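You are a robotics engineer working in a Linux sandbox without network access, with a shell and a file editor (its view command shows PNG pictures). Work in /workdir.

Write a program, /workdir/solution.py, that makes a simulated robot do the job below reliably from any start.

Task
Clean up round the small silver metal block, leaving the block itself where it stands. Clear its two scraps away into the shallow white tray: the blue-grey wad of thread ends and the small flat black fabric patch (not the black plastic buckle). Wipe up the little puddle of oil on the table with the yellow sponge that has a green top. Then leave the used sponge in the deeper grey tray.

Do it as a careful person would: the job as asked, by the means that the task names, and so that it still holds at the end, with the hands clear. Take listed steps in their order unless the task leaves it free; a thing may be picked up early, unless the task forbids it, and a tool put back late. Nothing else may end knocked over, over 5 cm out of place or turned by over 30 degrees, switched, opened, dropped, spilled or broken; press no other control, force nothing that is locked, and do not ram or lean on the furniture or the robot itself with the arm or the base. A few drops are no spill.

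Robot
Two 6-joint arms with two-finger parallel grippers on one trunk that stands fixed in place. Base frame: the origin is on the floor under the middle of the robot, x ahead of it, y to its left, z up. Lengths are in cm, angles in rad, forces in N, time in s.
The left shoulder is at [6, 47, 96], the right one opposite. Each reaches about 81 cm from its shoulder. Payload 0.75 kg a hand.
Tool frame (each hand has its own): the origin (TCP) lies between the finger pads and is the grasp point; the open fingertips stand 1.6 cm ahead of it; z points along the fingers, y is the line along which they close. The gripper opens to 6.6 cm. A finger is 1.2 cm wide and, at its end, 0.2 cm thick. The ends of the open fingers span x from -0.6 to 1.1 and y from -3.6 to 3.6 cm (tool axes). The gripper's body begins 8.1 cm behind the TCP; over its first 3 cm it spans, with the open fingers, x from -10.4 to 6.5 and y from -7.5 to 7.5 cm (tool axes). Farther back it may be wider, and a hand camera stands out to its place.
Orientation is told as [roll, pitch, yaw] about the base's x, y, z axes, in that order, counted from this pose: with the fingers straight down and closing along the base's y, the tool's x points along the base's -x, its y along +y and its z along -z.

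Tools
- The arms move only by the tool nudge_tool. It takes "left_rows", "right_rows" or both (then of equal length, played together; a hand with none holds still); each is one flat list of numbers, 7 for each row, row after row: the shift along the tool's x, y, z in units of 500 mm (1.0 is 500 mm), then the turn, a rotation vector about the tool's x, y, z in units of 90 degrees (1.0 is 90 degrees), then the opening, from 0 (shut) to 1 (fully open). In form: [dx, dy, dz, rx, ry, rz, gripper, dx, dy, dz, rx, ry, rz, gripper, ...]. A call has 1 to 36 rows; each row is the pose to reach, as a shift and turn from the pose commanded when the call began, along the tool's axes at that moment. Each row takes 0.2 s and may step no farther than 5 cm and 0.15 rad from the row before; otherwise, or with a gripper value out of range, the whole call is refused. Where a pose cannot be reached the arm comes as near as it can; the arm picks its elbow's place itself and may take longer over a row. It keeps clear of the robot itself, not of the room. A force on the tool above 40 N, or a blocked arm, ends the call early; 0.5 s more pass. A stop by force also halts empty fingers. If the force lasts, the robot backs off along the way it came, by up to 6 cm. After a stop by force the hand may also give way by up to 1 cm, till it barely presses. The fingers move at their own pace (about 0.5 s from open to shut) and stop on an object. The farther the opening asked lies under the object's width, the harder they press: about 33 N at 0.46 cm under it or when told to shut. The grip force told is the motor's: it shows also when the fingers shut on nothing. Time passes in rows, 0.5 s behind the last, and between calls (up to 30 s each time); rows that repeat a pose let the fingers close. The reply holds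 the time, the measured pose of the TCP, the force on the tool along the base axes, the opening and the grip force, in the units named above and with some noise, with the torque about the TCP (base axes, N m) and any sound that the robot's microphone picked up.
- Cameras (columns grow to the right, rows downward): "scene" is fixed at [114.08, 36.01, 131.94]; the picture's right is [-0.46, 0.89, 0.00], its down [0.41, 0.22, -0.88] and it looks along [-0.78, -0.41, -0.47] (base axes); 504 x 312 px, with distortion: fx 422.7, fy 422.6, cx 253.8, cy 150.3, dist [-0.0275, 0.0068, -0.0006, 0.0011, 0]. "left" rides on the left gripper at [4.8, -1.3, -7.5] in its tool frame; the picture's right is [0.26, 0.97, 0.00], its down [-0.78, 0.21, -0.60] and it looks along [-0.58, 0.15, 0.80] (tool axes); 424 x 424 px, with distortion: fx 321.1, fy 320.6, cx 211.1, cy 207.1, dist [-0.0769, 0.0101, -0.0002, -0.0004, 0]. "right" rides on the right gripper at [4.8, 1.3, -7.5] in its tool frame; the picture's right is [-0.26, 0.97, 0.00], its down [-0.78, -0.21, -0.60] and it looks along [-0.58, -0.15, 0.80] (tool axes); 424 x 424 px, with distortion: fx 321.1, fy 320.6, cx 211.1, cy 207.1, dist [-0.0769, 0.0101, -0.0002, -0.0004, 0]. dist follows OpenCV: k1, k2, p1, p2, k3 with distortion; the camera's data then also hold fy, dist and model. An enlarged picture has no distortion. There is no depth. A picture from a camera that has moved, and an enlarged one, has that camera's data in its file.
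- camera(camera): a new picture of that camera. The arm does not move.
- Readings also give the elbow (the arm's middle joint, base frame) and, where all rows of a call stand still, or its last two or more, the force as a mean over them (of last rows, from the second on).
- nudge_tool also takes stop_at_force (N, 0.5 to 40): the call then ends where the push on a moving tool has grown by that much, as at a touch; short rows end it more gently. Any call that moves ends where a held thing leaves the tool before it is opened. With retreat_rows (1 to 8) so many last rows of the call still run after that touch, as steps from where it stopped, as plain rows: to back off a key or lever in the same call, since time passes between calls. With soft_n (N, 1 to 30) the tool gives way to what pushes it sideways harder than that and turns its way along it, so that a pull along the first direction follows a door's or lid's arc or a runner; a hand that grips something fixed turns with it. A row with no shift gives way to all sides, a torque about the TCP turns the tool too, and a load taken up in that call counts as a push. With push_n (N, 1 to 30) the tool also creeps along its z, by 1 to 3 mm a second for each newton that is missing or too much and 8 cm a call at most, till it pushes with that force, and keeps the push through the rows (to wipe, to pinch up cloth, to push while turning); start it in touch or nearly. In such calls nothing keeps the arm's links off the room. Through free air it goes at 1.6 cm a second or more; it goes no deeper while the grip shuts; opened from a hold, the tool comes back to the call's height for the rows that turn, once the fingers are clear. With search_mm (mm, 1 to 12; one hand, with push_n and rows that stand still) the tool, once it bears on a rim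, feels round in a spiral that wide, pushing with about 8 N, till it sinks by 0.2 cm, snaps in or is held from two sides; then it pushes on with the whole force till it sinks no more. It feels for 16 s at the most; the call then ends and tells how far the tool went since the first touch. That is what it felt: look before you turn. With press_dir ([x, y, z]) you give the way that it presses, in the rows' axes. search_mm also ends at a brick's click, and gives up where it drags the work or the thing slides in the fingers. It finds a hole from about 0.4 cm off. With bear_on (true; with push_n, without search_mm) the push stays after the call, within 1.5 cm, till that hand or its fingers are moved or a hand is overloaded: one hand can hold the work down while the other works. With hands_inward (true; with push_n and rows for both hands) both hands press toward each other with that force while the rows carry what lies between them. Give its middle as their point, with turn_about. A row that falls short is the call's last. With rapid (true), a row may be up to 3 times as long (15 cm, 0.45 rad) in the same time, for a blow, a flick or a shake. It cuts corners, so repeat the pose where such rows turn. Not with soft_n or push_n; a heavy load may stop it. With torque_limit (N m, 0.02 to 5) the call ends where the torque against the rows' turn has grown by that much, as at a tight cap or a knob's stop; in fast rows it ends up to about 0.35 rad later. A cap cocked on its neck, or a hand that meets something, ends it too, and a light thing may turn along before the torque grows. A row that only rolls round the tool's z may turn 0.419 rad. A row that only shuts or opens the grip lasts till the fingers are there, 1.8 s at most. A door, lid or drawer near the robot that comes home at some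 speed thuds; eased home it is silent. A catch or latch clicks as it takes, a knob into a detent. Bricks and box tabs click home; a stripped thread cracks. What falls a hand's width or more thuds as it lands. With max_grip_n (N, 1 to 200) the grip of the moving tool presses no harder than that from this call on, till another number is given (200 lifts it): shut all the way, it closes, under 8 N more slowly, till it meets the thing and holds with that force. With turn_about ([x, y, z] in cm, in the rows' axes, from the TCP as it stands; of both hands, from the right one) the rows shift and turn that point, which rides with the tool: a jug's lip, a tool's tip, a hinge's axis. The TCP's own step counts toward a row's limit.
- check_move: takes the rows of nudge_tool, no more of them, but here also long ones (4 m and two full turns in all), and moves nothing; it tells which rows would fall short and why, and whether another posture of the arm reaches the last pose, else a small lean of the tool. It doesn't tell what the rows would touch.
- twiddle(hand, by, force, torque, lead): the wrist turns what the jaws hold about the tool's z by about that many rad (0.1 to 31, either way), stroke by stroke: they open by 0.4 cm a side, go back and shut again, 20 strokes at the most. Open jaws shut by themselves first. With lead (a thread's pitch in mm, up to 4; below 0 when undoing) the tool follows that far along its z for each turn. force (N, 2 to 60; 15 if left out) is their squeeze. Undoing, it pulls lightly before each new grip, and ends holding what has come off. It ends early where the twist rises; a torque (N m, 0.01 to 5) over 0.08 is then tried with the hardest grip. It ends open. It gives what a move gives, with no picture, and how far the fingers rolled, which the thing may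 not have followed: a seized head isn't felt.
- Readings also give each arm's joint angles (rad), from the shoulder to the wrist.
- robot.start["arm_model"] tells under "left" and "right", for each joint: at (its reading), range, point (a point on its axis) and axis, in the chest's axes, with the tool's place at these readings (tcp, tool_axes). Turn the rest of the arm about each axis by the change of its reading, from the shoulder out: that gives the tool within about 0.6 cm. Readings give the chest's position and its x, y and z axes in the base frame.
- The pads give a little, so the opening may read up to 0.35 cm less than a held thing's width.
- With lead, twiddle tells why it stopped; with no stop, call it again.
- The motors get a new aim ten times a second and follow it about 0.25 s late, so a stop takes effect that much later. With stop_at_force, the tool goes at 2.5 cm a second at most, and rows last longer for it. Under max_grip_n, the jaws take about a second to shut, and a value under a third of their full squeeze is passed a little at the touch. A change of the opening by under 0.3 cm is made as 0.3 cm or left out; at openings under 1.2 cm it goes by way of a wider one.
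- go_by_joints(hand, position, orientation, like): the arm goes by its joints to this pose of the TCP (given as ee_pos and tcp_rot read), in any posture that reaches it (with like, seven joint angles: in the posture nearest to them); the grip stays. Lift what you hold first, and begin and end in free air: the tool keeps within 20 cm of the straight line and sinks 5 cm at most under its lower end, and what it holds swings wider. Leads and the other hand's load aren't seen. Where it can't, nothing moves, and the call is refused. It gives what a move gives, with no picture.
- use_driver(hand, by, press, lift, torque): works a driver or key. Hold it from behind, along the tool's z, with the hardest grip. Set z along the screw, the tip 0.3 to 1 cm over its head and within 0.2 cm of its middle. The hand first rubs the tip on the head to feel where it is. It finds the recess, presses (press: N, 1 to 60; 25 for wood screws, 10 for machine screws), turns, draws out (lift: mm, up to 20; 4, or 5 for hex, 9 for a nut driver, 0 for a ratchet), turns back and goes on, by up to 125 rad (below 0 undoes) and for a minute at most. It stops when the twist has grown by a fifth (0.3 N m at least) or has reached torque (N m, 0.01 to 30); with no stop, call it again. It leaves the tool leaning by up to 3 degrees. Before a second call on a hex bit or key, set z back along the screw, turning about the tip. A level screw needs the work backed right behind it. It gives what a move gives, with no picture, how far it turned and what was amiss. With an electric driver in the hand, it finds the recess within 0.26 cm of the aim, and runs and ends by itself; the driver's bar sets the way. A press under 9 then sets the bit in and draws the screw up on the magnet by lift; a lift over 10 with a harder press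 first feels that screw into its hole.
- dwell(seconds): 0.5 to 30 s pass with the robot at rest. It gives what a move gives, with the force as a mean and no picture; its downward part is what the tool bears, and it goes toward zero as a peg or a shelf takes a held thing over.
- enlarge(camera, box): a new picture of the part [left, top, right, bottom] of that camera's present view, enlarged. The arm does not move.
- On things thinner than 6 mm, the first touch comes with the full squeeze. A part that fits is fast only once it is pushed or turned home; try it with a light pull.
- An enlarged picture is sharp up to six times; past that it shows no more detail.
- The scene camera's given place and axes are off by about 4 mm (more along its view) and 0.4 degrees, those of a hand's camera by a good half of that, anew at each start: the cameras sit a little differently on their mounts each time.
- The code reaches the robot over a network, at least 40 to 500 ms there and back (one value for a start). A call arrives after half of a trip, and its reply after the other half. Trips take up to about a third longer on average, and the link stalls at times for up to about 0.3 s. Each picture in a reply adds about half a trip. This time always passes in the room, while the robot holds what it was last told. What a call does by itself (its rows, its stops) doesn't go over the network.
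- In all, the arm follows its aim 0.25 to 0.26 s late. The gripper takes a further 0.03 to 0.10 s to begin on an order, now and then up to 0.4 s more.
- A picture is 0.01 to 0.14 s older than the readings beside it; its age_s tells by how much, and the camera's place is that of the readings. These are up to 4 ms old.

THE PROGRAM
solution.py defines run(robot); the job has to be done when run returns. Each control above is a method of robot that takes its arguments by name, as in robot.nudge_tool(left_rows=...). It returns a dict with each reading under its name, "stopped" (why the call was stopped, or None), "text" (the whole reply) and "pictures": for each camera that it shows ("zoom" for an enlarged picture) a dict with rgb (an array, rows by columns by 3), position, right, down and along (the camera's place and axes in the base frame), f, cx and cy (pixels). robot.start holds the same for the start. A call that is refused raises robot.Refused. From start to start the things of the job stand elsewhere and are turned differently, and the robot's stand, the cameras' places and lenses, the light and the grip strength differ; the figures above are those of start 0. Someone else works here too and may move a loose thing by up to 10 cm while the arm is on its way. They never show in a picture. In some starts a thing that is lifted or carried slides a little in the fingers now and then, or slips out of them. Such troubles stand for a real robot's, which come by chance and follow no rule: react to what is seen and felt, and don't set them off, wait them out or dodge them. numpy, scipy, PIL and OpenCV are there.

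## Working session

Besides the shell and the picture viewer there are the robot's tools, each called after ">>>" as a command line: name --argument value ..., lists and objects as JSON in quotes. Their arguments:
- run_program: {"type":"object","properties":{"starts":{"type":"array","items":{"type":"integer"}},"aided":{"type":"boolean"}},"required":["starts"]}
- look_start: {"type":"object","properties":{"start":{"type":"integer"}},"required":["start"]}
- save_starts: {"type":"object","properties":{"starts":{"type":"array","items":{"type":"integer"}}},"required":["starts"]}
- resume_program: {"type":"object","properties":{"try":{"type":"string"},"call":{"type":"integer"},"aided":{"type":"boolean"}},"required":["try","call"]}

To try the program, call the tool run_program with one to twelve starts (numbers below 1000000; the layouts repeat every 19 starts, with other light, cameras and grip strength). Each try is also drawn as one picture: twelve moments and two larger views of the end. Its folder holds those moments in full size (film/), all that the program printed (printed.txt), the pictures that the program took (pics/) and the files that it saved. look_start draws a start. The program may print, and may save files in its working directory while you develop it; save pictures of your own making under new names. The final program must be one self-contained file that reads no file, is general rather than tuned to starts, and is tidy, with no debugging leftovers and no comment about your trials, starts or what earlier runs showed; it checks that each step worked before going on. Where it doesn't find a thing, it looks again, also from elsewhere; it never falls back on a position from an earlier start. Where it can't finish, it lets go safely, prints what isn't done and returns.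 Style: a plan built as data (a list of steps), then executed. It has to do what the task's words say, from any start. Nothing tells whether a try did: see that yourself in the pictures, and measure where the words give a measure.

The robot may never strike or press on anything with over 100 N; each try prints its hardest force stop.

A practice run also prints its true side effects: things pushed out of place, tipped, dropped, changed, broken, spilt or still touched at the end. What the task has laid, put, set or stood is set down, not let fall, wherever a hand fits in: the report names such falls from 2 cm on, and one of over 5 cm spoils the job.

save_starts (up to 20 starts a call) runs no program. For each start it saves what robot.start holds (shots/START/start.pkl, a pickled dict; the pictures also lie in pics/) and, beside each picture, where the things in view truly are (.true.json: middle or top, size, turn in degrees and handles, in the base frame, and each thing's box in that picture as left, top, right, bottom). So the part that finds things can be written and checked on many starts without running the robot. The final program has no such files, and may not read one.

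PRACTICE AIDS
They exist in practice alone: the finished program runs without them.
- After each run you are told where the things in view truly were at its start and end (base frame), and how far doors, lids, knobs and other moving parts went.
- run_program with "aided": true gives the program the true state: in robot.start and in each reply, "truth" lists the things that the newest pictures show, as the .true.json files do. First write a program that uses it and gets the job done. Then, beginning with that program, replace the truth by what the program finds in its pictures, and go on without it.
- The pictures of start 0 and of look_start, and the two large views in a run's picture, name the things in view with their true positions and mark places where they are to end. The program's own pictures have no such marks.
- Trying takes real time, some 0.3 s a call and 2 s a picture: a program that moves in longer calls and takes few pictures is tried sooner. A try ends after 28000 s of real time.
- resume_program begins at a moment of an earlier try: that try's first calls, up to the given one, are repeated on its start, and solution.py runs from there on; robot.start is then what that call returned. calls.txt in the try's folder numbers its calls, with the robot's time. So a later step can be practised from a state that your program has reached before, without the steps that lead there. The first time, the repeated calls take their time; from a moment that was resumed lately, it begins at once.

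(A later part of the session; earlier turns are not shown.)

```bash
cd /workdir; cat src/a_head.py src/b_things.py src/c_shot.py src/d_kin.py
```

```text
"""Clear two scraps off a metal block, wipe up a puddle of oil and put the sponge away.

The things are found by fitting their outlines in the pictures.  One Kalman filter holds their places
together with the errors of the cameras and of the arms' readings, so that every look through a hand's
camera also tells where that hand truly is.  Lengths are in cm and angles in rad, in the base frame.
"""
from collections import namedtuple
from contextlib import suppress
from itertools import product

import cv2
import numpy as np
from scipy.spatial.transform import Rotation

DEG = np.pi / 180
UP = np.array([0.0, 0.0, 1.0])
TABLE = 80.0                                # height of the table top
WORK_AREA = ((38.0, 82.0), (-52.0, 48.0))   # the part of it that is searched, in x and y
TRAY_FLOOR = 0.3
OPEN = 6.6                                  # widest opening of a gripper


class Trouble(Exception):
    """A step did not work out."""


class Overload(Trouble):
    """A move ended at the force limit."""


class Slip(Trouble):
    """A move ended because a held thing left the fingers."""


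# ---------------------------------------------------------------- geometry

def turn(rotvec):
    return Rotation.from_rotvec(rotvec).as_matrix()


def turn_between(start, end):
    return Rotation.from_matrix(end @ start.T).as_rotvec()


def wrap(angle, period=2 * np.pi):
    return (angle + period / 2) % period - period / 2


def heading(angle):
    return np.array([np.cos(angle), np.sin(angle), 0.0])


def skew(v):
    return np.cross(np.eye(3), v)


def ring(length, width, radius, z):
    """Points round a rectangle with rounded corners."""
    points = []
    for k, (sx, sy) in enumerate([(1, 1), (-1, 1), (-1, -1), (1, -1)]):
        for angle in np.linspace(k, k + 1, 5) * np.pi / 2:
            points.append([sx * (length / 2 - radius), sy * (width / 2 - radius), z] + radius * heading(angle))
    return np.array(points)


def slab(length, width, bottom, top, radius, bevel):
    """Points on a box with rounded corners and edges."""
    rings = []
    for angle in np.linspace(0, np.pi / 2, 5):
        inset, rise = bevel * (1 - np.cos(angle)), bevel * (1 - np.sin(angle))
        rings += [ring(length - 2 * inset, width - 2 * inset, max(radius - inset, 0.01), z)
                  for z in (bottom + rise, top - rise)]
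    return np.vstack(rings)


def placed(points, pose):
    """A thing's own points in the base frame; a pose is x, y, height of the underside, yaw."""
    return points @ turn(pose[3] * UP).T + pose[:3]


def same_place(pose, other, distance, angle):
    return np.linalg.norm(pose[:2] - other[:2]) < distance and abs(wrap(pose[3] - other[3], np.pi)) < angle


def outside(points, pose, size):
    """How far points lie outside the footprint of a thing; below zero inside it."""
    local = np.abs(((np.asarray(points)[..., :3] - pose[:3]) @ turn(pose[3] * UP))[..., :2]) - np.array(size[:2]) / 2
    return np.linalg.norm(np.maximum(local, 0), axis=-1) + np.minimum(local.max(-1), 0)


# ---------------------------------------------------------------- how the things look

# Ranges of log brightness, log red/green and log blue/green, each counted from the table's.
COLOURS = {
    'white': ((-0.35, 0.50), (0.01, 0.08), (-0.16, -0.05)),
    'grey': ((-0.90, -0.12), (-0.02, 0.03), (-0.07, 0.00)),
    'silver': ((-0.60, 0.25), (-0.02, 0.05), (-0.10, -0.01)),
    'black': ((-4.00, -1.00), (-0.05, 0.06), (-0.12, 0.03)),
    'blue': ((-1.50, -0.30), (-0.07, 0.01), (0.07, 0.30)),
    'green': ((-1.60, -0.10), (-0.70, -0.14), (-0.70, -0.14)),
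    'yellow': ((-1.30, -0.10), (0.05, 0.25), (-1.30, -0.42)),
    'oil': ((-0.55, -0.02), (-0.04, 0.05), (-0.36, -0.12)),
}
COLOUR_SLACK = (0.1, 0.02, 0.02)
PALE = ('white', 'grey', 'silver')

# An edge is the outline of some points, inside which a mix of red, green and blue is higher than outside.
# Its side is +1 where only the part facing the camera shows, -1 for the far part and 0 for all of it.
Edge = namedtuple('Edge', 'points mix side')
Kind = namedtuple('Kind', 'size body edges colour spots hidden_by slack')
BRIGHT, DARK, DULL = (1.5, 1.0, 0.0), (-1.5, -1.0, 0.0), (2.0, 0.0, -3.2)


def solid(size, radius, bevel, mix, colour, hidden_by, slack):
    body = slab(size[0], size[1], 0, size[2], radius, bevel)
    spots = ring(size[0] * 0.6, size[1] * 0.6, size[1] * 0.25, size[2])
    return Kind(size, body, [Edge(body, mix, 0)], colour, spots, hidden_by, slack)


def tray(size, mix, colour):
    kind = solid(size, 1.0, 0.2, mix, colour, ('black', 'blue', 'green', 'yellow'), 0.12)
    rim = [Edge(ring(size[0] - 0.15, size[1] - 0.15, 1.0, size[2] - 0.1), BRIGHT, 1),
           Edge(ring(size[0] - 0.7, size[1] - 0.7, 0.7, size[2] - 0.1), DARK, -1)]
    return kind._replace(edges=rim + kind.edges, spots=np.vstack([kind.spots, kind.spots * [1.5, 1.5, 1]]))


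def sponge():
    kind = solid((9.5, 6.5, 3.2), 0.8, 0.2, (0.0, 2.0, -2.6), 'green', (), 0.05)
    return kind._replace(edges=kind.edges + [Edge(slab(9.5, 6.5, 2.35, 3.2, 0.8, 0.2), (-2.6, 2.0, 0.0), 1)])


def block():
    kind = solid((12.0, 7.0, 2.2), 0.4, 0.3, DULL, 'silver', ('black', 'blue', 'green'), 0.12)
    return kind._replace(edges=kind.edges + [Edge(ring(11.9, 6.9, 0.3, 2.0), BRIGHT, 1)], spots=ring(11, 6, 0.3, 2.2))


KINDS = {
    'sponge': sponge(),
    'block': block(),
    'white tray': tray((19.0, 15.0, 1.8), (8.0, 0.0, -6.5), 'white'),
    'grey tray': tray((16.0, 13.0, 3.5), DULL, 'grey'),
    'wad': solid((7.0, 5.0, 3.0), 1.5, 1.33, (-0.8, -0.8, 0.0), 'blue', (), 0.08),
    'patch': solid((5.0, 4.0, 0.6), 0.2, 0.2, (-0.3, -0.3, -0.3), 'black', ('blue',), 0.04),
}
SPONGE_IN_TRAY = KINDS['sponge']._replace(edges=[Edge(KINDS['sponge'].edges[1].points, (-2.4, 2.6, -0.2), 0)])
SQUEEZED_WAD = solid((7.0, 4.9, 3.0), 0.3, 0.25, (-0.8, -0.8, 0.0), 'blue', (), 0.15)

# The outline of an open finger, and convex parts that wrap the hand, in the tool frame.
FINGER = np.array([(0.9, 3.31, 1.72), (-0.07, 3.26, 1.61), (2.42, 5.91, -5.22), (-2.24, 3.81, -4.99)])
FINGERS = Kind(None, FINGER, [Edge(FINGER * [1, side, 1], (-0.3, -0.3, -0.3), 0) for side in (1, -1)],
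               'black', None, (), 0.03)
FINGER_COVER = np.array([(x, y, 1.9) for x in (-0.25, 1.1) for y in (3.15, 3.6)]
                        + [(x, y, -6.5) for x in (-3.0, 2.8) for y in (3.3, 7.0)])
HAND_COVER = np.array([(x, y, z) for x, y, z in
                       [(4, 8, -7), (4, -8, -7), (-3, 8, -7), (-3, -8, -7), (7, 3, -7), (7, -3, -7),
                        (-11, 3, -9), (-11, -3, -9), (5, 5, -23), (5, -5, -23), (-7, 5, -23), (-7, -5, -23)]], float)


# ---------------------------------------------------------------- pictures

# What a fit tells: the thing's shift and turn from a pose, their covariance, and how much of it matched.
Sighting = namedtuple('Sighting', 'pose offset covariance quality seen')


class Shot:
    """An undistorted picture, with its colours counted from the table's, seen from a given place."""

    def __init__(self, picture, camera, position, axes, robot_parts, things):
        self.camera, self.position, self.axes = camera, position, axes
        self.focal = np.array([picture['f'], picture.get('fy', picture['f'])])
        self.centre = np.array([picture['cx'], picture['cy']])
        rgb = picture['rgb']
        if 'dist' in picture:
            lens = np.array([[self.focal[0], 0, self.centre[0]], [0, self.focal[1], self.centre[1]], [0, 0, 1]])
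            rgb = cv2.undistort(rgb, lens, np.array(picture['dist'], float))
        self.height, self.width = rgb.shape[:2]
        self.hidden = self.covered(robot_parts)
        rgb = rgb.astype(np.float32)
        smooth = cv2.GaussianBlur(rgb, (0, 0), 1.0) + 8
        table = self.table_colour(smooth, self.hidden | self.covered(things))
        self.rgb = rgb / (table - 8)
        log = np.log(smooth / table)
        self.tones = np.dstack([log.mean(2), log[..., 0] - log[..., 1], log[..., 2] - log[..., 1]])
        self.maps = {}

    def table_colour(self, rgb, taken):
        """The table is the bluest of the bright things in the work area."""
        area = self.covered([np.array([[x, y, TABLE] for x in np.linspace(*WORK_AREA[0], 30)
                                       for y in np.linspace(*WORK_AREA[1], 60)])]) > taken
        pixels = rgb[area] if area.sum() > 500 else rgb.reshape(-1, 3)
        pixels = pixels[pixels[:, 1] > 0.65 * np.percentile(pixels[:, 1], 90)]
        blueness = pixels[:, 2] / pixels[:, 0]
        return np.median(pixels[blueness >= np.percentile(blueness, 60)], axis=0)

    def depth(self, points):
        return (points - self.position) @ self.axes[:, 2]

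    def project(self, points):
        local = (points - self.position) @ self.axes
        return self.centre + self.focal * local[..., :2] / np.maximum(local[..., 2:], 0.3)

    def scale(self, point):
        """Pixels per cm at a point."""
        return self.focal[0] / max(self.depth(point), 3.0)

    def covered(self, bodies):
        """Mask of convex bodies, each given by its points."""
        mask = np.zeros((self.height, self.width), np.uint8)
        for points in bodies:
            points = points[self.depth(points) > 0.5]
            if len(points) > 2:
                corners = np.clip(self.project(points), -2e4, 2e4).round().astype(np.int32)
                cv2.fillConvexPoly(mask, cv2.convexHull(corners), 1)
        return mask

    def likeness(self, colour):
        if colour not in self.maps:
            low, high = np.array(COLOURS[colour], np.float32).T
            excess = (self.tones - np.clip(self.tones, low, high)) / np.float32(COLOUR_SLACK)
            self.maps[colour] = np.exp(-0.5 * (excess ** 2).sum(2))
        return self.maps[colour]

    def feature(self, mix, blur):
        key = (mix, round(blur, 1))
        if key not in self.maps:
            self.maps[key] = cv2.GaussianBlur(self.rgb @ np.float32(mix), (0, 0), key[1])
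        return self.maps[key]

    def clear(self, kind):
        """Mask of where neither the robot nor other things stand in the way of a kind of thing."""
        if kind.hidden_by not in self.maps:
            blocked = self.hidden.copy()
            for colour in kind.hidden_by:
                blocked |= cv2.morphologyEx(np.uint8(self.likeness(colour) > 0.6), cv2.MORPH_OPEN, np.ones((3, 3)))
            clear = 1 - cv2.dilate(blocked, np.ones((5, 5))).astype(np.float32)
            clear[:3] = clear[-3:] = clear[:, :3] = clear[:, -3:] = 0
            self.maps[kind.hidden_by] = clear
        return self.maps[kind.hidden_by]

    @staticmethod
    def sample(image, pixels):
        flat = np.float32(pixels).reshape(-1, pixels.shape[-2], 2)
        return cv2.remap(image, flat, None, cv2.INTER_LINEAR).reshape(pixels.shape[:-1])

    def outline(self, points, side, count):
        """Evenly spread points on the outline of a convex body, with their outward normals in the picture."""
        pixels = self.project(points)
        order = cv2.convexHull(np.float32(pixels), returnPoints=False)[:, 0]
        order = np.append(order, order[0])
        steps = np.diff(pixels[order], axis=0)
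        lengths = np.linalg.norm(steps, axis=1) + 1e-9
        ends = np.cumsum(lengths)
        at = (np.arange(count) + 0.5) / count * ends[-1]
        part = np.searchsorted(ends, at)
        rest = (ends[part] - at) / lengths[part]
        first, second = points[order[part]], points[order[part + 1]]
        share = rest * self.depth(second) / (rest * self.depth(second) + (1 - rest) * self.depth(first))
        spots = second + share[:, None] * (first - second)
        normals = steps[part, ::-1] * [1, -1] / lengths[part, None]
        keep = self.depth(spots) > 2.0
        if side:
            outward = np.cross(second - first, UP)
            outward *= np.sign(np.sum(outward * (spots - points.mean(0)), 1))[:, None]
            view = (self.position - spots) / np.linalg.norm(self.position - spots, axis=1)[:, None]
            keep &= side * np.sum(outward * view, 1) > 0.08 * np.linalg.norm(outward, axis=1)
        return spots[keep], normals[keep]

    def share_in_view(self, kind, pose):
        body = placed(kind.body, pose)
        if self.depth(body).min() < 1.0:
            return 0.0
        return self.sample(self.clear(kind), self.project(self.outline(body, 0, 48)[0][None])).sum() / 48

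    def colour_share(self, kind, pixels):
        weight = self.sample(self.clear(kind), pixels)
        return (weight * self.sample(self.likeness(kind.colour), pixels)).sum(1) / (weight.sum(1) + 1)

    def search(self, kind, centre, plane, radius, step, yaws):
        """Scores (about 0 to 1) and poses of a thing on a grid in a plane through a centre: the best few that differ."""
        line = np.arange(-round(radius / step), round(radius / step) + 1) * step
        shifts = np.stack(np.meshgrid(line, line), -1).reshape(-1, 1, 2) @ plane
        gap = float(np.clip(0.4 * step * self.scale(centre), 1.2, 8.0))
        found = [(0.0, np.append(centre, yaws[0]))]
        for yaw in yaws:
            pose = np.append(centre, yaw)
            if self.depth(placed(kind.body, pose)).min() < 2.0:
                continue
            matched, seen, total = 0.0, 0.0, 0
            for edge in kind.edges:
                spots, normals = self.outline(placed(edge.points, pose), edge.side, 48)
                if len(spots):
                    pixels = self.project(spots + shifts)
                    image, weight = self.feature(edge.mix, 0.6 * gap), self.sample(self.clear(kind), pixels)
                    rise = self.sample(image, pixels - gap * normals) - self.sample(image, pixels + gap * normals)
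                    matched += (weight * np.tanh(rise / 0.25)).sum(1)
                    seen += weight.sum(1)
                    total += len(spots)
            within = self.colour_share(kind, self.project(placed(kind.spots, pose) + shifts))
            score = matched / (0.7 * seen + 0.3 * total + 1e-6) * (0.25 + 0.75 * within)
            if kind.colour not in PALE:
                spots, normals = self.outline(placed(kind.body, pose), 0, 24)
                score *= 1 - 0.8 * self.colour_share(kind, self.project(spots + shifts) + self.scale(centre) * normals)
            found += [(score[k], pose + np.append(shifts[k], 0)) for k in np.argsort(-score)[:12]]
        best = []
        for score, pose in sorted(found, key=lambda place: -place[0])[:60]:
            if not any(same_place(pose, other, 1.2, 15 * DEG) for _, other in best):
                best.append((score, pose))
        return best[:4]

    def edge_points(self, kind, position, axes, reach):
        """Points of a thing's edges, their normals and where the picture shows each; also the share in view."""
        found, total, seen = [], 0, 0
        along = np.arange(-reach - 1.5, reach + 1.6, 0.5)
        for edge in kind.edges:
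            spots, normals = self.outline(edge.points @ axes.T + position, edge.side, 120)
            total += len(spots)
            if len(spots):
                keep = self.sample(self.clear(kind), self.project(spots)) > 0.9
                spots, normals = spots[keep], normals[keep]
            if not len(spots):
                continue
            seen += len(spots)
            pixels = self.project(spots)
            profile = self.sample(self.feature(edge.mix, 0.8), pixels[:, None] + along[:, None] * normals[:, None])
            rise = profile[:, :-4] - profile[:, 4:]
            peak = np.argmax(rise * np.exp(-0.5 * (along[2:-2] / reach) ** 2), 1).clip(1, rise.shape[1] - 2)
            before, top, after = (rise[np.arange(len(spots)), peak + k] for k in (-1, 0, 1))
            fine = np.clip(0.5 * (before - after) / np.minimum(before - 2 * top + after, -1e-6), -1, 1)
            shown = pixels + (along[2:-2][peak] + 0.5 * fine)[:, None] * normals
            found.append(np.hstack([spots, normals, shown])[top > 0.08])
        found = np.vstack(found + [np.zeros((0, 7))])
        return found[:, :3], found[:, 3:5], found[:, 5:], seen, total

    def fit(self, kind, pose):
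        """Fit a thing's edges in all six degrees of freedom, starting from a pose."""
        scale = self.scale(pose[:3])
        noise = np.hypot(0.4, kind.slack * scale)
        prior = np.diag(1 / np.array([3, 3, 1.0, 3 * DEG, 3 * DEG, 20 * DEG]) ** 2)
        offset = np.zeros(6)
        for span in (0.7, 0.6, 0.45, 0.3, 0.3, 0.2, 0.15, 0.15):
            reach = max(2.0, span * scale)
            position, axes = pose[:3] + offset[:3], turn(offset[3:]) @ turn(pose[3] * UP)
            spots, normals, shown, seen, total = self.edge_points(kind, position, axes, reach)
            if len(spots) < 12:
                return None
            pixels = self.project(spots)
            miss = np.sum((shown - pixels) * normals, 1)
            slope = np.stack([np.sum((self.project(spots + 0.01 * d) - pixels) * normals, 1) / 0.01
                              for d in np.eye(3)], 1)
            slope = np.hstack([slope, np.cross(spots - position, slope)])
            change = np.zeros(6)
            for _ in range(4):
                rest = miss - slope @ change
                weight = 1 / (1 + (rest / max(noise, 0.3 * reach)) ** 2) * 16 / total / noise ** 2
                information = slope.T @ (weight[:, None] * slope)
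                change = np.linalg.solve(information + prior, slope.T @ (weight * miss) - prior @ offset)
            offset = offset + change
        covariance = np.linalg.inv(information + 0.02 * prior)
        offset = covariance @ (information + prior) @ offset
        return Sighting(pose, offset, covariance, np.sum(np.abs(rest) < 2 * noise) / seen, seen / total)


# ---------------------------------------------------------------- kinematics

SHOULDERS = {'left': np.array([6.0, 47.0, 96.0]), 'right': np.array([6.0, -47.0, 96.0])}
UPPER_ARM, FOREARM, HAND = 30.594, 30.0, 20.0


def about_y(angle):
    c, s = np.cos(angle), np.sin(angle)
    return np.array([[c, 0, s], [0, 1, 0], [-s, 0, c]])


def about_z(angle):
    c, s = np.cos(angle), np.sin(angle)
    return np.array([[c, -s, 0], [s, c, 0], [0, 0, 1]])


def leaning(azimuth, tilt):
    """Tool axes with the fingers closing level and pointing down, but leaning out toward an azimuth."""
    return about_z(azimuth) @ about_y(np.pi - tilt)


def elbow_and_wrist(hand, joints):
    plane = about_z(joints[0])
    elbow = SHOULDERS[hand] + UPPER_ARM * plane @ about_y(joints[1])[:, 2]
    return elbow, elbow + FOREARM * plane @ about_y(joints[1] + joints[2])[:, 2]


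def forward(hand, joints):
    """Tool position and axes for the joints: swing, shoulder, elbow, forearm roll, wrist bend and spin."""
    swing, shoulder, elbow, roll, bend, spin = joints
    axes = about_z(swing) @ about_y(shoulder + elbow) @ about_z(roll) @ about_y(bend) @ about_z(spin)
    return elbow_and_wrist(hand, joints)[1] + HAND * axes[:, 2], axes


def inverse(hand, position, axes):
    """The joints for a tool pose, with the elbow up; a pose out of reach gives a straight arm."""
    wrist = position - HAND * axes[:, 2] - SHOULDERS[hand]
    reach, slope = np.linalg.norm(wrist), np.arctan2(np.hypot(wrist[0], wrist[1]), wrist[2])
    swing = np.arctan2(wrist[1], wrist[0])
    shoulder = slope - np.arccos(min(1, (UPPER_ARM ** 2 + reach ** 2 - FOREARM ** 2) / (2 * UPPER_ARM * reach)))
    forearm = slope + np.arccos(min(1, (FOREARM ** 2 + reach ** 2 - UPPER_ARM ** 2) / (2 * FOREARM * reach)))
    rest = (about_z(swing) @ about_y(forearm)).T @ axes
    return np.array([swing, shoulder, forearm - shoulder, np.arctan2(rest[1, 2], rest[0, 2]),
                     np.arccos(np.clip(rest[2, 2], -1, 1)), np.arctan2(rest[2, 1], -rest[2, 0])])


def strain(joints):
    """How awkward a posture is: below 1 it is clear of a straight arm, a straight wrist and the joints' ends."""
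    _, shoulder, elbow, roll, bend, spin = joints
    return max(0.0, (0.85 - elbow) / 0.5, (elbow - 2.4) / 0.35, (0.65 - bend) / 0.4, (bend - 1.8) / 0.25,
               (abs(roll) - 1.8) / 0.7, (abs(spin) - 2.3) / 0.5, (shoulder - 1.2) / 0.17)


def read_pose(reply, hand):
    axes = Rotation.from_euler('xyz', reply[hand + '_tcp_rot']).as_matrix() @ about_y(np.pi)
    return np.array(reply[hand + '_ee_pos'], float), axes


def picture_pose(picture):
    axes = Rotation.from_matrix(np.column_stack([picture['right'], picture['down'], picture['along']]))
    return np.array(picture['position'], float), axes.as_matrix()


def displaced(pose, error):
    """A position and axes after a shift and a turn."""
    return pose[0] + error[:3], turn(error[3:]) @ pose[1]
```

```bash
cd /workdir; cat src/e_world.py src/f_eyes.py
```

```text
# ---------------------------------------------------------------- what is known

SCENE_ERROR = np.array([0.5] * 3 + [0.4 * DEG] * 3)
MOUNT_ERROR = np.array([0.22] * 3 + [0.25 * DEG] * 3)
JOINT_ERROR = np.array([1.2, 1.5, 1.8, 2.0, 2.2, 2.5]) * DEG
DRIFT_ERROR = np.array([0.3] * 3 + [0.5 * DEG] * 3)     # what the joints' errors leave unexplained
DRIFT_LENGTH = 60.0                                     # travel over which the drift changes
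FIT_ERROR = np.array([0.03] * 3 + [0.3 * DEG] * 3)
SURPRISE = 30.0                                         # squared Mahalanobis distance that is not believed


class World:
    """A Kalman filter over the poses of the things and the errors of the cameras and the arms."""

    def __init__(self, start):
        self.mean, self.covariance, self.slots = np.zeros(0), np.zeros((0, 0)), {}
        self.kinds = dict(KINDS)
        self.lying = set()
        self.held = {}
        self.joints, self.opening = {}, {}
        self.mounts = {'scene': picture_pose(start['pictures']['scene'])}
        self.reset('scene', 0, SCENE_ERROR)
        for hand in SHOULDERS:
            (tool, tool_axes), (lens, lens_axes) = read_pose(start, hand), picture_pose(start['pictures'][hand])
            self.mounts[hand] = (lens - tool) @ tool_axes, tool_axes.T @ lens_axes
            self.joints[hand] = inverse(hand, tool, tool_axes)
            self.reset(hand + ' mount', 0, MOUNT_ERROR)
            self.reset(hand + ' joints', 0, JOINT_ERROR)
            self.reset(hand + ' drift', 0, DRIFT_ERROR)
        self.note(start)

    def __getitem__(self, name):
        return self.mean[self.slots[name]]

    def reset(self, name, value, spread):
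        if name not in self.slots:
            self.slots[name] = len(self.mean) + np.arange(len(spread))
            self.mean = np.pad(self.mean, (0, len(spread)))
            self.covariance = np.pad(self.covariance, (0, len(spread)))
        slots = self.slots[name]
        self.mean[slots] = value
        self.covariance[slots] = self.covariance[:, slots] = 0
        self.loosen(name, spread)

    def loosen(self, name, spread):
        self.covariance[self.slots[name], self.slots[name]] += np.square(spread)

    def jostle(self, name, spread):
        """Note that a thing may have shifted a little."""
        self.loosen(name, [spread, spread, 0, 0.1 * spread])

    def lay(self, name, pose, spread, height_spread=0.04):
        """Note that a thing lies about at a pose."""
        self.reset(name, pose, [spread, spread, height_spread, min(0.15 * spread, 0.5)])
        self.lying.add(name)

    def note(self, reply):
        """Take in the readings after a move."""
        for hand in SHOULDERS:
            before, now = forward(hand, self.joints[hand]), read_pose(reply, hand)
            travel = np.linalg.norm(now[0] - before[0]) + HAND * np.linalg.norm(turn_between(before[1], now[1]))
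            kept, slots = np.exp(-travel / DRIFT_LENGTH), self.slots[hand + ' drift']
            self.mean[slots] *= kept
            self.covariance[slots] *= kept
            self.covariance[:, slots] *= kept
            self.loosen(hand + ' drift', DRIFT_ERROR * np.sqrt(1 - kept ** 2))
            self.joints[hand], self.opening[hand] = inverse(hand, *now), reply[hand + '_grip_width']

    def tool(self, hand, joints=None):
        """Where a tool truly is, at the present readings or at others."""
        joints = self.joints[hand] if joints is None else joints
        return displaced(forward(hand, joints + self[hand + ' joints']), self[hand + ' drift'])

    def joints_for(self, hand, position, axes):
        """The readings at which a tool truly has a pose."""
        return inverse(hand, *displaced((position, axes), -self[hand + ' drift'])) - self[hand + ' joints']

    def lens(self, camera):
        if camera == 'scene':
            return displaced(self.mounts[camera], self[camera])
        (tool, tool_axes), (lens, axes) = self.tool(camera), displaced(self.mounts[camera], self[camera + ' mount'])
        return tool + tool_axes @ lens, tool_axes @ axes

    def body(self, name):
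        return placed(self.kinds[name].body, self[name])

    def robot_parts(self, camera):
        """Convex bodies that wrap the arms and what they hold."""
        parts, cube = [], slab(9, 9, -4.5, 4.5, 2, 2)
        for hand in SHOULDERS:
            position, axes = self.tool(hand)
            finger = FINGER_COVER - [0, (OPEN - self.opening[hand]) / 2, 0]
            own = [finger, finger * [1, -1, 1]] + ([self.held[hand]] if hand in self.held else [])
            if hand != camera:
                elbow, wrist = elbow_and_wrist(hand, self.joints[hand])
                parts += [np.vstack([cube + elbow, cube + end]) for end in (wrist, SHOULDERS[hand])]
                own.append(HAND_COVER)
            parts += [points @ axes.T + position for points in own]
        return parts

    def support(self, point, but=None):
        """Height of the surface on which a thing at a point would lie."""
        for name, height in (('block', KINDS['block'].size[2]), ('white tray', TRAY_FLOOR), ('grey tray', TRAY_FLOOR)):
            if name != but and name in self.lying and outside(point, self[name], KINDS[name].size) < 0:
                return TABLE + height
        return TABLE

    def touch(self, point):
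        """Note that fingers have been at work at a point."""
        for name in self.lying - {'block'}:
            if outside(point, self[name], KINDS[name].size) < 5:
                self.jostle(name, 0.6)

    def ground(self, points, margin, but=()):
        """Height of the tallest thing within a margin of each of some points."""
        heights = np.full(points.shape[:-1], TABLE)
        for name in self.lying - set(but):
            pose, size = self[name], self.kinds[name].size
            away = outside(points, pose, size)
            top = np.where(away < -0.6 - margin, TRAY_FLOOR, size[2]) if 'tray' in name else size[2]
            heights = np.where(away < margin, np.maximum(heights, pose[2] + top), heights)
        return heights

    def linearised(self, predict, names):
        value = predict()
        slope = np.zeros((len(value), len(self.mean)))
        for slot in np.concatenate([self.slots[name] for name in names]):
            self.mean[slot] += 1e-5
            slope[:, slot] = (predict() - value) / 1e-5
            self.mean[slot] -= 1e-5
        return value, slope

    def update(self, predict, names, measured, noise):
        """Take in a measurement, unless it is too surprising."""
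        prior = self.mean.copy()
        for _ in range(2):
            value, slope = self.linearised(predict, names)
            news = measured - value - slope @ (prior - self.mean)
            spread = slope @ self.covariance @ slope.T + noise
            gain = np.linalg.solve(spread, slope @ self.covariance).T
            self.mean = prior + gain @ news
        if news @ np.linalg.solve(spread, news) > SURPRISE:
            self.mean = prior
            return False
        self.covariance -= gain @ spread @ gain.T
        return True

    def seeming(self, shot, name, pose):
        """A function that tells how far from a pose a thing should seem in a shot, and the states it rests on."""
        def predict():
            (lens, axes), thing = self.lens(shot.camera), self[name]
            seen = shot.axes @ axes.T
            return np.append(shot.position + seen @ (thing[:3] - lens) - pose[:3],
                             turn_between(about_z(pose[3]), seen @ about_z(thing[3])))
        errors = [''] if shot.camera == 'scene' else [' mount', ' joints', ' drift']
        return predict, [name] + [shot.camera + error for error in errors]

    def doubt(self, shot, name):
        """Covariance of where a thing should seem to be in a shot."""
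        slope = self.linearised(*self.seeming(shot, name, self[name]))[1]
        return slope @ self.covariance @ slope.T

    def observe(self, shot, name, sighting):
        believed = self.update(*self.seeming(shot, name, sighting.pose), sighting.offset,
                               sighting.covariance + np.diag(FIT_ERROR ** 2))
        shot.position, shot.axes = self.lens(shot.camera)
        return believed

    def calibrate_mount(self, hand, picture):
        """Learn how a hand's camera sits from where it sees its own open fingers."""
        shot = Shot(picture, hand, *self.lens(hand), [], [])
        shot.position, shot.axes = self.mounts[hand]
        sighting = shot.fit(FINGERS, np.zeros(4))
        if sighting is None or sighting.quality < 0.6:
            return False

        def predict():
            lens, axes = displaced(self.mounts[hand], self[hand + ' mount'])
            return np.append(shot.position - shot.axes @ axes.T @ lens, turn_between(axes, shot.axes))
        return self.update(predict, [hand + ' mount'], sighting.offset, sighting.covariance)


# ---------------------------------------------------------------- looking

LEVEL = np.eye(3)[:2]
MIDDLE = np.append(np.mean(WORK_AREA, axis=1), TABLE)
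EVERYWHERE = 56.0       # radius of a search that takes in the whole work area
NEARBY = 14.0           # radius of a search for a thing that was moved or dropped
SCRAPS = ('wad', 'patch')
CARRIED = SCRAPS + ('sponge',)
OIL_GRID = 0.15

# What is asked of a sighting: how far round a place to search at least, and the shares that match and that show.
Demand = namedtuple('Demand', 'radius quality seen')
TARGET = Demand(2.5, 0.55, 0.15)
LANDMARK = Demand(1.0, 0.7, 0.3)
FIND = Demand(0.8, 0.68, 0.3)
CERTAIN = 0.92          # a share of matching edges that no rival sighting is likely to beat


class Eyes:
    """Takes pictures, finds things in them and keeps the world up to date."""

    def __init__(self, robot, world):
        self.robot, self.world = robot, world

    def shot(self, camera, picture):
        world = self.world
        return Shot(picture, camera, *world.lens(camera), world.robot_parts(camera),
                    [world.body(name) for name in world.lying])

    def take(self, camera):
        return self.shot(camera, self.robot.camera(camera=camera)['pictures'][camera])

    def zoom(self, point, radius):
        """An enlarged picture of the scene round a point."""
        whole = self.shot('scene', self.robot.start['pictures']['scene'])
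        size = np.array([whole.width, whole.height])
        half = size * min(0.5, max(radius * whole.scale(point[:3]) / whole.width, 0.09))
        middle = np.clip(whole.project(point[:3]), half, size - half)
        box = [int(value) for value in np.append(middle - half, middle + half)]
        return self.shot('scene', self.robot.enlarge(camera='scene', box=box)['pictures']['zoom'])

    def closer(self, shot, point, radius):
        return self.zoom(point, radius) if shot.camera == 'scene' else shot

    def match(self, shot, name, demand, score, pose):
        """The sighting that a search's result leads to, if it is good enough."""
        sighting = shot.fit(self.world.kinds[name], pose) if score > 0.25 else None
        return sighting if sighting and sighting.quality > demand.quality and sighting.seen > demand.seen else None

    def track(self, shot, name, demand):
        """Whether a shot shows a thing about where it is thought to be."""
        world = self.world
        kind, pose = world.kinds[name], world[name]
        if shot.share_in_view(kind, pose) < demand.seen:
            return False
        across = np.linalg.svd((pose[:3] - shot.position)[None])[2][1:]
        doubt = world.doubt(shot, name)
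        radius = np.clip(3 * np.sqrt(np.linalg.eigvalsh(across @ doubt[:3, :3] @ across.T)[-1]), demand.radius, 8.0)
        turns = np.arange(1, 2 + min(int(np.sqrt(doubt[5, 5]) / (2 * DEG)), 12)) * 5 * DEG
        yaws = pose[3] + np.concatenate([[0], turns, -turns])
        sighting = self.match(shot, name, demand,
                              *shot.search(kind, pose[:3], across, radius, max(0.25, radius / 14), yaws)[0])
        if sighting is None:
            return False
        world.loosen(name, [0.03, 0.03, 0, 0.2 * DEG])
        if world.observe(shot, name, sighting):
            return True
        world.loosen(name, [1.0, 1.0, 0.05, 10 * DEG])
        return world.observe(shot, name, sighting)

    def look(self, hand, name=None):
        """Learn where a hand is from what its camera shows, and tell whether it shows one thing in its place."""
        shot = self.take(hand)
        for other in KINDS:
            if other != name and other in self.world.lying:
                self.track(shot, other, LANDMARK)
        return name in self.world.lying and self.track(shot, name, TARGET)

    def candidates(self, shot, name, centre, radius):
        """Scores and poses of the places round a centre where a shot may show a thing, the best first."""
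        kind, found = self.world.kinds[name], []
        tile = 14.0 if shot.camera == 'scene' and radius > NEARBY else 7.0
        line = np.arange(-np.ceil(radius / tile - 0.5), np.ceil(radius / tile - 0.5) + 1) * tile
        yaws = np.arange(0, 180, 15 if kind.size[0] < 9 else 7.5) * DEG
        (near, far), (right, left) = WORK_AREA
        for middle in (np.array([centre[0] + x, centre[1] + y, TABLE]) for x in line for y in line):
            if not (near - 3 < middle[0] < far + 3 and right - 3 < middle[1] < left + 3):
                continue
            if shot.covered([middle + slab(tile, tile, 0, 1, 0.1, 0.1)]).any():
                score, pose = shot.search(kind, middle, LEVEL, tile / 2, 0.7, yaws)[0]
                pose = self.rested(shot, name, pose)
                if np.linalg.norm(pose[:2] - centre[:2]) < radius and self.is_free(name, pose):
                    found.append((score, pose))
        return sorted(found, key=lambda candidate: -candidate[0])

    def is_free(self, name, pose):
        """Whether a thing could lie at a pose, as far as the others of its sort go."""
        return all(outside(pose, self.world[other], KINDS[other].size) > 1
                   for other in self.world.lying - {name} if (other in CARRIED) == (name in CARRIED))

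    def rested(self, shot, name, pose):
        """A pose on the table, moved along the line of sight onto whatever stands in that line."""
        if name in CARRIED:
            middle = pose[:3] + self.world.kinds[name].size[2] / 2 * UP
            sight = (shot.position - middle) / (shot.position - middle)[2]
            for height in (KINDS['block'].size[2], TRAY_FLOOR):
                if self.world.support(pose[:3] + height * sight) >= TABLE + height:
                    return pose + np.append(height * sight, 0)
        return pose

    def sighting_at(self, shot, name, pose):
        yaws = pose[3] + np.arange(-4, 5, 2) * DEG
        found = shot.search(self.world.kinds[name], pose[:3], LEVEL, FIND.radius, 0.2, yaws)
        return shot, self.match(shot, name, FIND, *found[0])

    def sightings_near(self, shot, name, candidates):
        """Close shots of the best of some candidates, each with a sighting of the thing, turned any way, or None."""
        for pose in [pose for score, pose in candidates[:3] if score > 0.3]:
            close = self.closer(shot, pose, 8 + KINDS[name].size[0] / 2)
            found = close.search(self.world.kinds[name], pose[:3], LEVEL, 3.0, 0.4, np.arange(0, 180, 4) * DEG)
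            yield from (self.sighting_at(close, name, pose) for score, pose in found
                        if score > 0.6 * found[0][0] and self.is_free(name, pose))

    def adopt(self, name, sightings):
        """Take the best of some sightings for a thing's place, if there is any; an earlier one has the edge."""
        world, best = self.world, None
        for shot, sighting in sightings:
            if sighting and (best is None or sighting.quality > best[2].quality + 0.04):
                best = shot, name, sighting
                if sighting.quality > CERTAIN:
                    break
        if best is None:
            return False
        if name in world.lying and same_place(best[2].pose, world[name], 1.2, 6 * DEG) and world.observe(*best):
            return True
        world.lay(name, best[2].pose, 4.0)
        return world.observe(*best)

    def find(self, shot, name, centre, radius):
        """Whether a shot shows a thing anywhere round a centre."""
        return self.adopt(name, self.sightings_near(shot, name, self.candidates(shot, name, centre, radius)))

    def find_again(self, name):
        """Whether the scene shows a thing in its place or near it."""
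        def sightings():
            yield self.sighting_at(self.zoom(pose, 8 + half), name, pose)
            wide = self.zoom(pose, NEARBY + half)
            yield from self.sightings_near(wide, name, self.candidates(wide, name, pose, NEARBY))

        pose, half = self.world[name], KINDS[name].size[0] / 2
        self.world.jostle(name, 0.2)
        return self.adopt(name, sightings())

    def find_block(self, shot):
        """The block is what looks most like it and has the two scraps on it or close by."""
        scraps = [self.candidates(shot, name, MIDDLE, EVERYWHERE) for name in SCRAPS]

        def rating(candidate):
            return candidate[0] + sum(max((score * np.exp(-(np.linalg.norm((pose - candidate[1])[:2]) / 15) ** 2)
                                           for score, pose in found), default=0) for found in scraps)
        best = sorted(self.candidates(shot, 'block', MIDDLE, EVERYWHERE), key=rating)[-1:]
        return self.adopt('block', self.sightings_near(shot, 'block', best))

    def bare(self, shot, points):
        """Which of some points of the table a shot shows, with nothing in the way."""
        things = [placed(self.world.kinds[name].body * [1.1, 1.1, 1.05], self.world[name]) for name in self.world.lying]
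        return shot.sample(np.float32(1 - (shot.hidden | shot.covered(things))), shot.project(points)) > 0.9

    def oil(self, shot, centre, radius):
        """The points of the oiliest stretch of table round a centre."""
        line = np.arange(-radius, radius + 0.01, OIL_GRID)
        grid = np.stack(np.meshgrid(centre[0] + line, centre[1] + line, [TABLE]), -1)[:, :, 0]
        pixels = shot.project(grid)
        oily = np.uint8(self.bare(shot, grid) & (shot.sample(shot.likeness('oil'), pixels) > 0.5))
        count, labels = cv2.connectedComponents(cv2.morphologyEx(oily, cv2.MORPH_OPEN, np.ones((2, 2))))
        tint = np.minimum(shot.sample(shot.tones[..., 2].copy(), pixels), 0)
        weights = np.bincount(labels.ravel(), tint.ravel() ** 4)
        return grid[labels == (1 + np.argmax(weights[1:]) if count > 1 else -1)]
```

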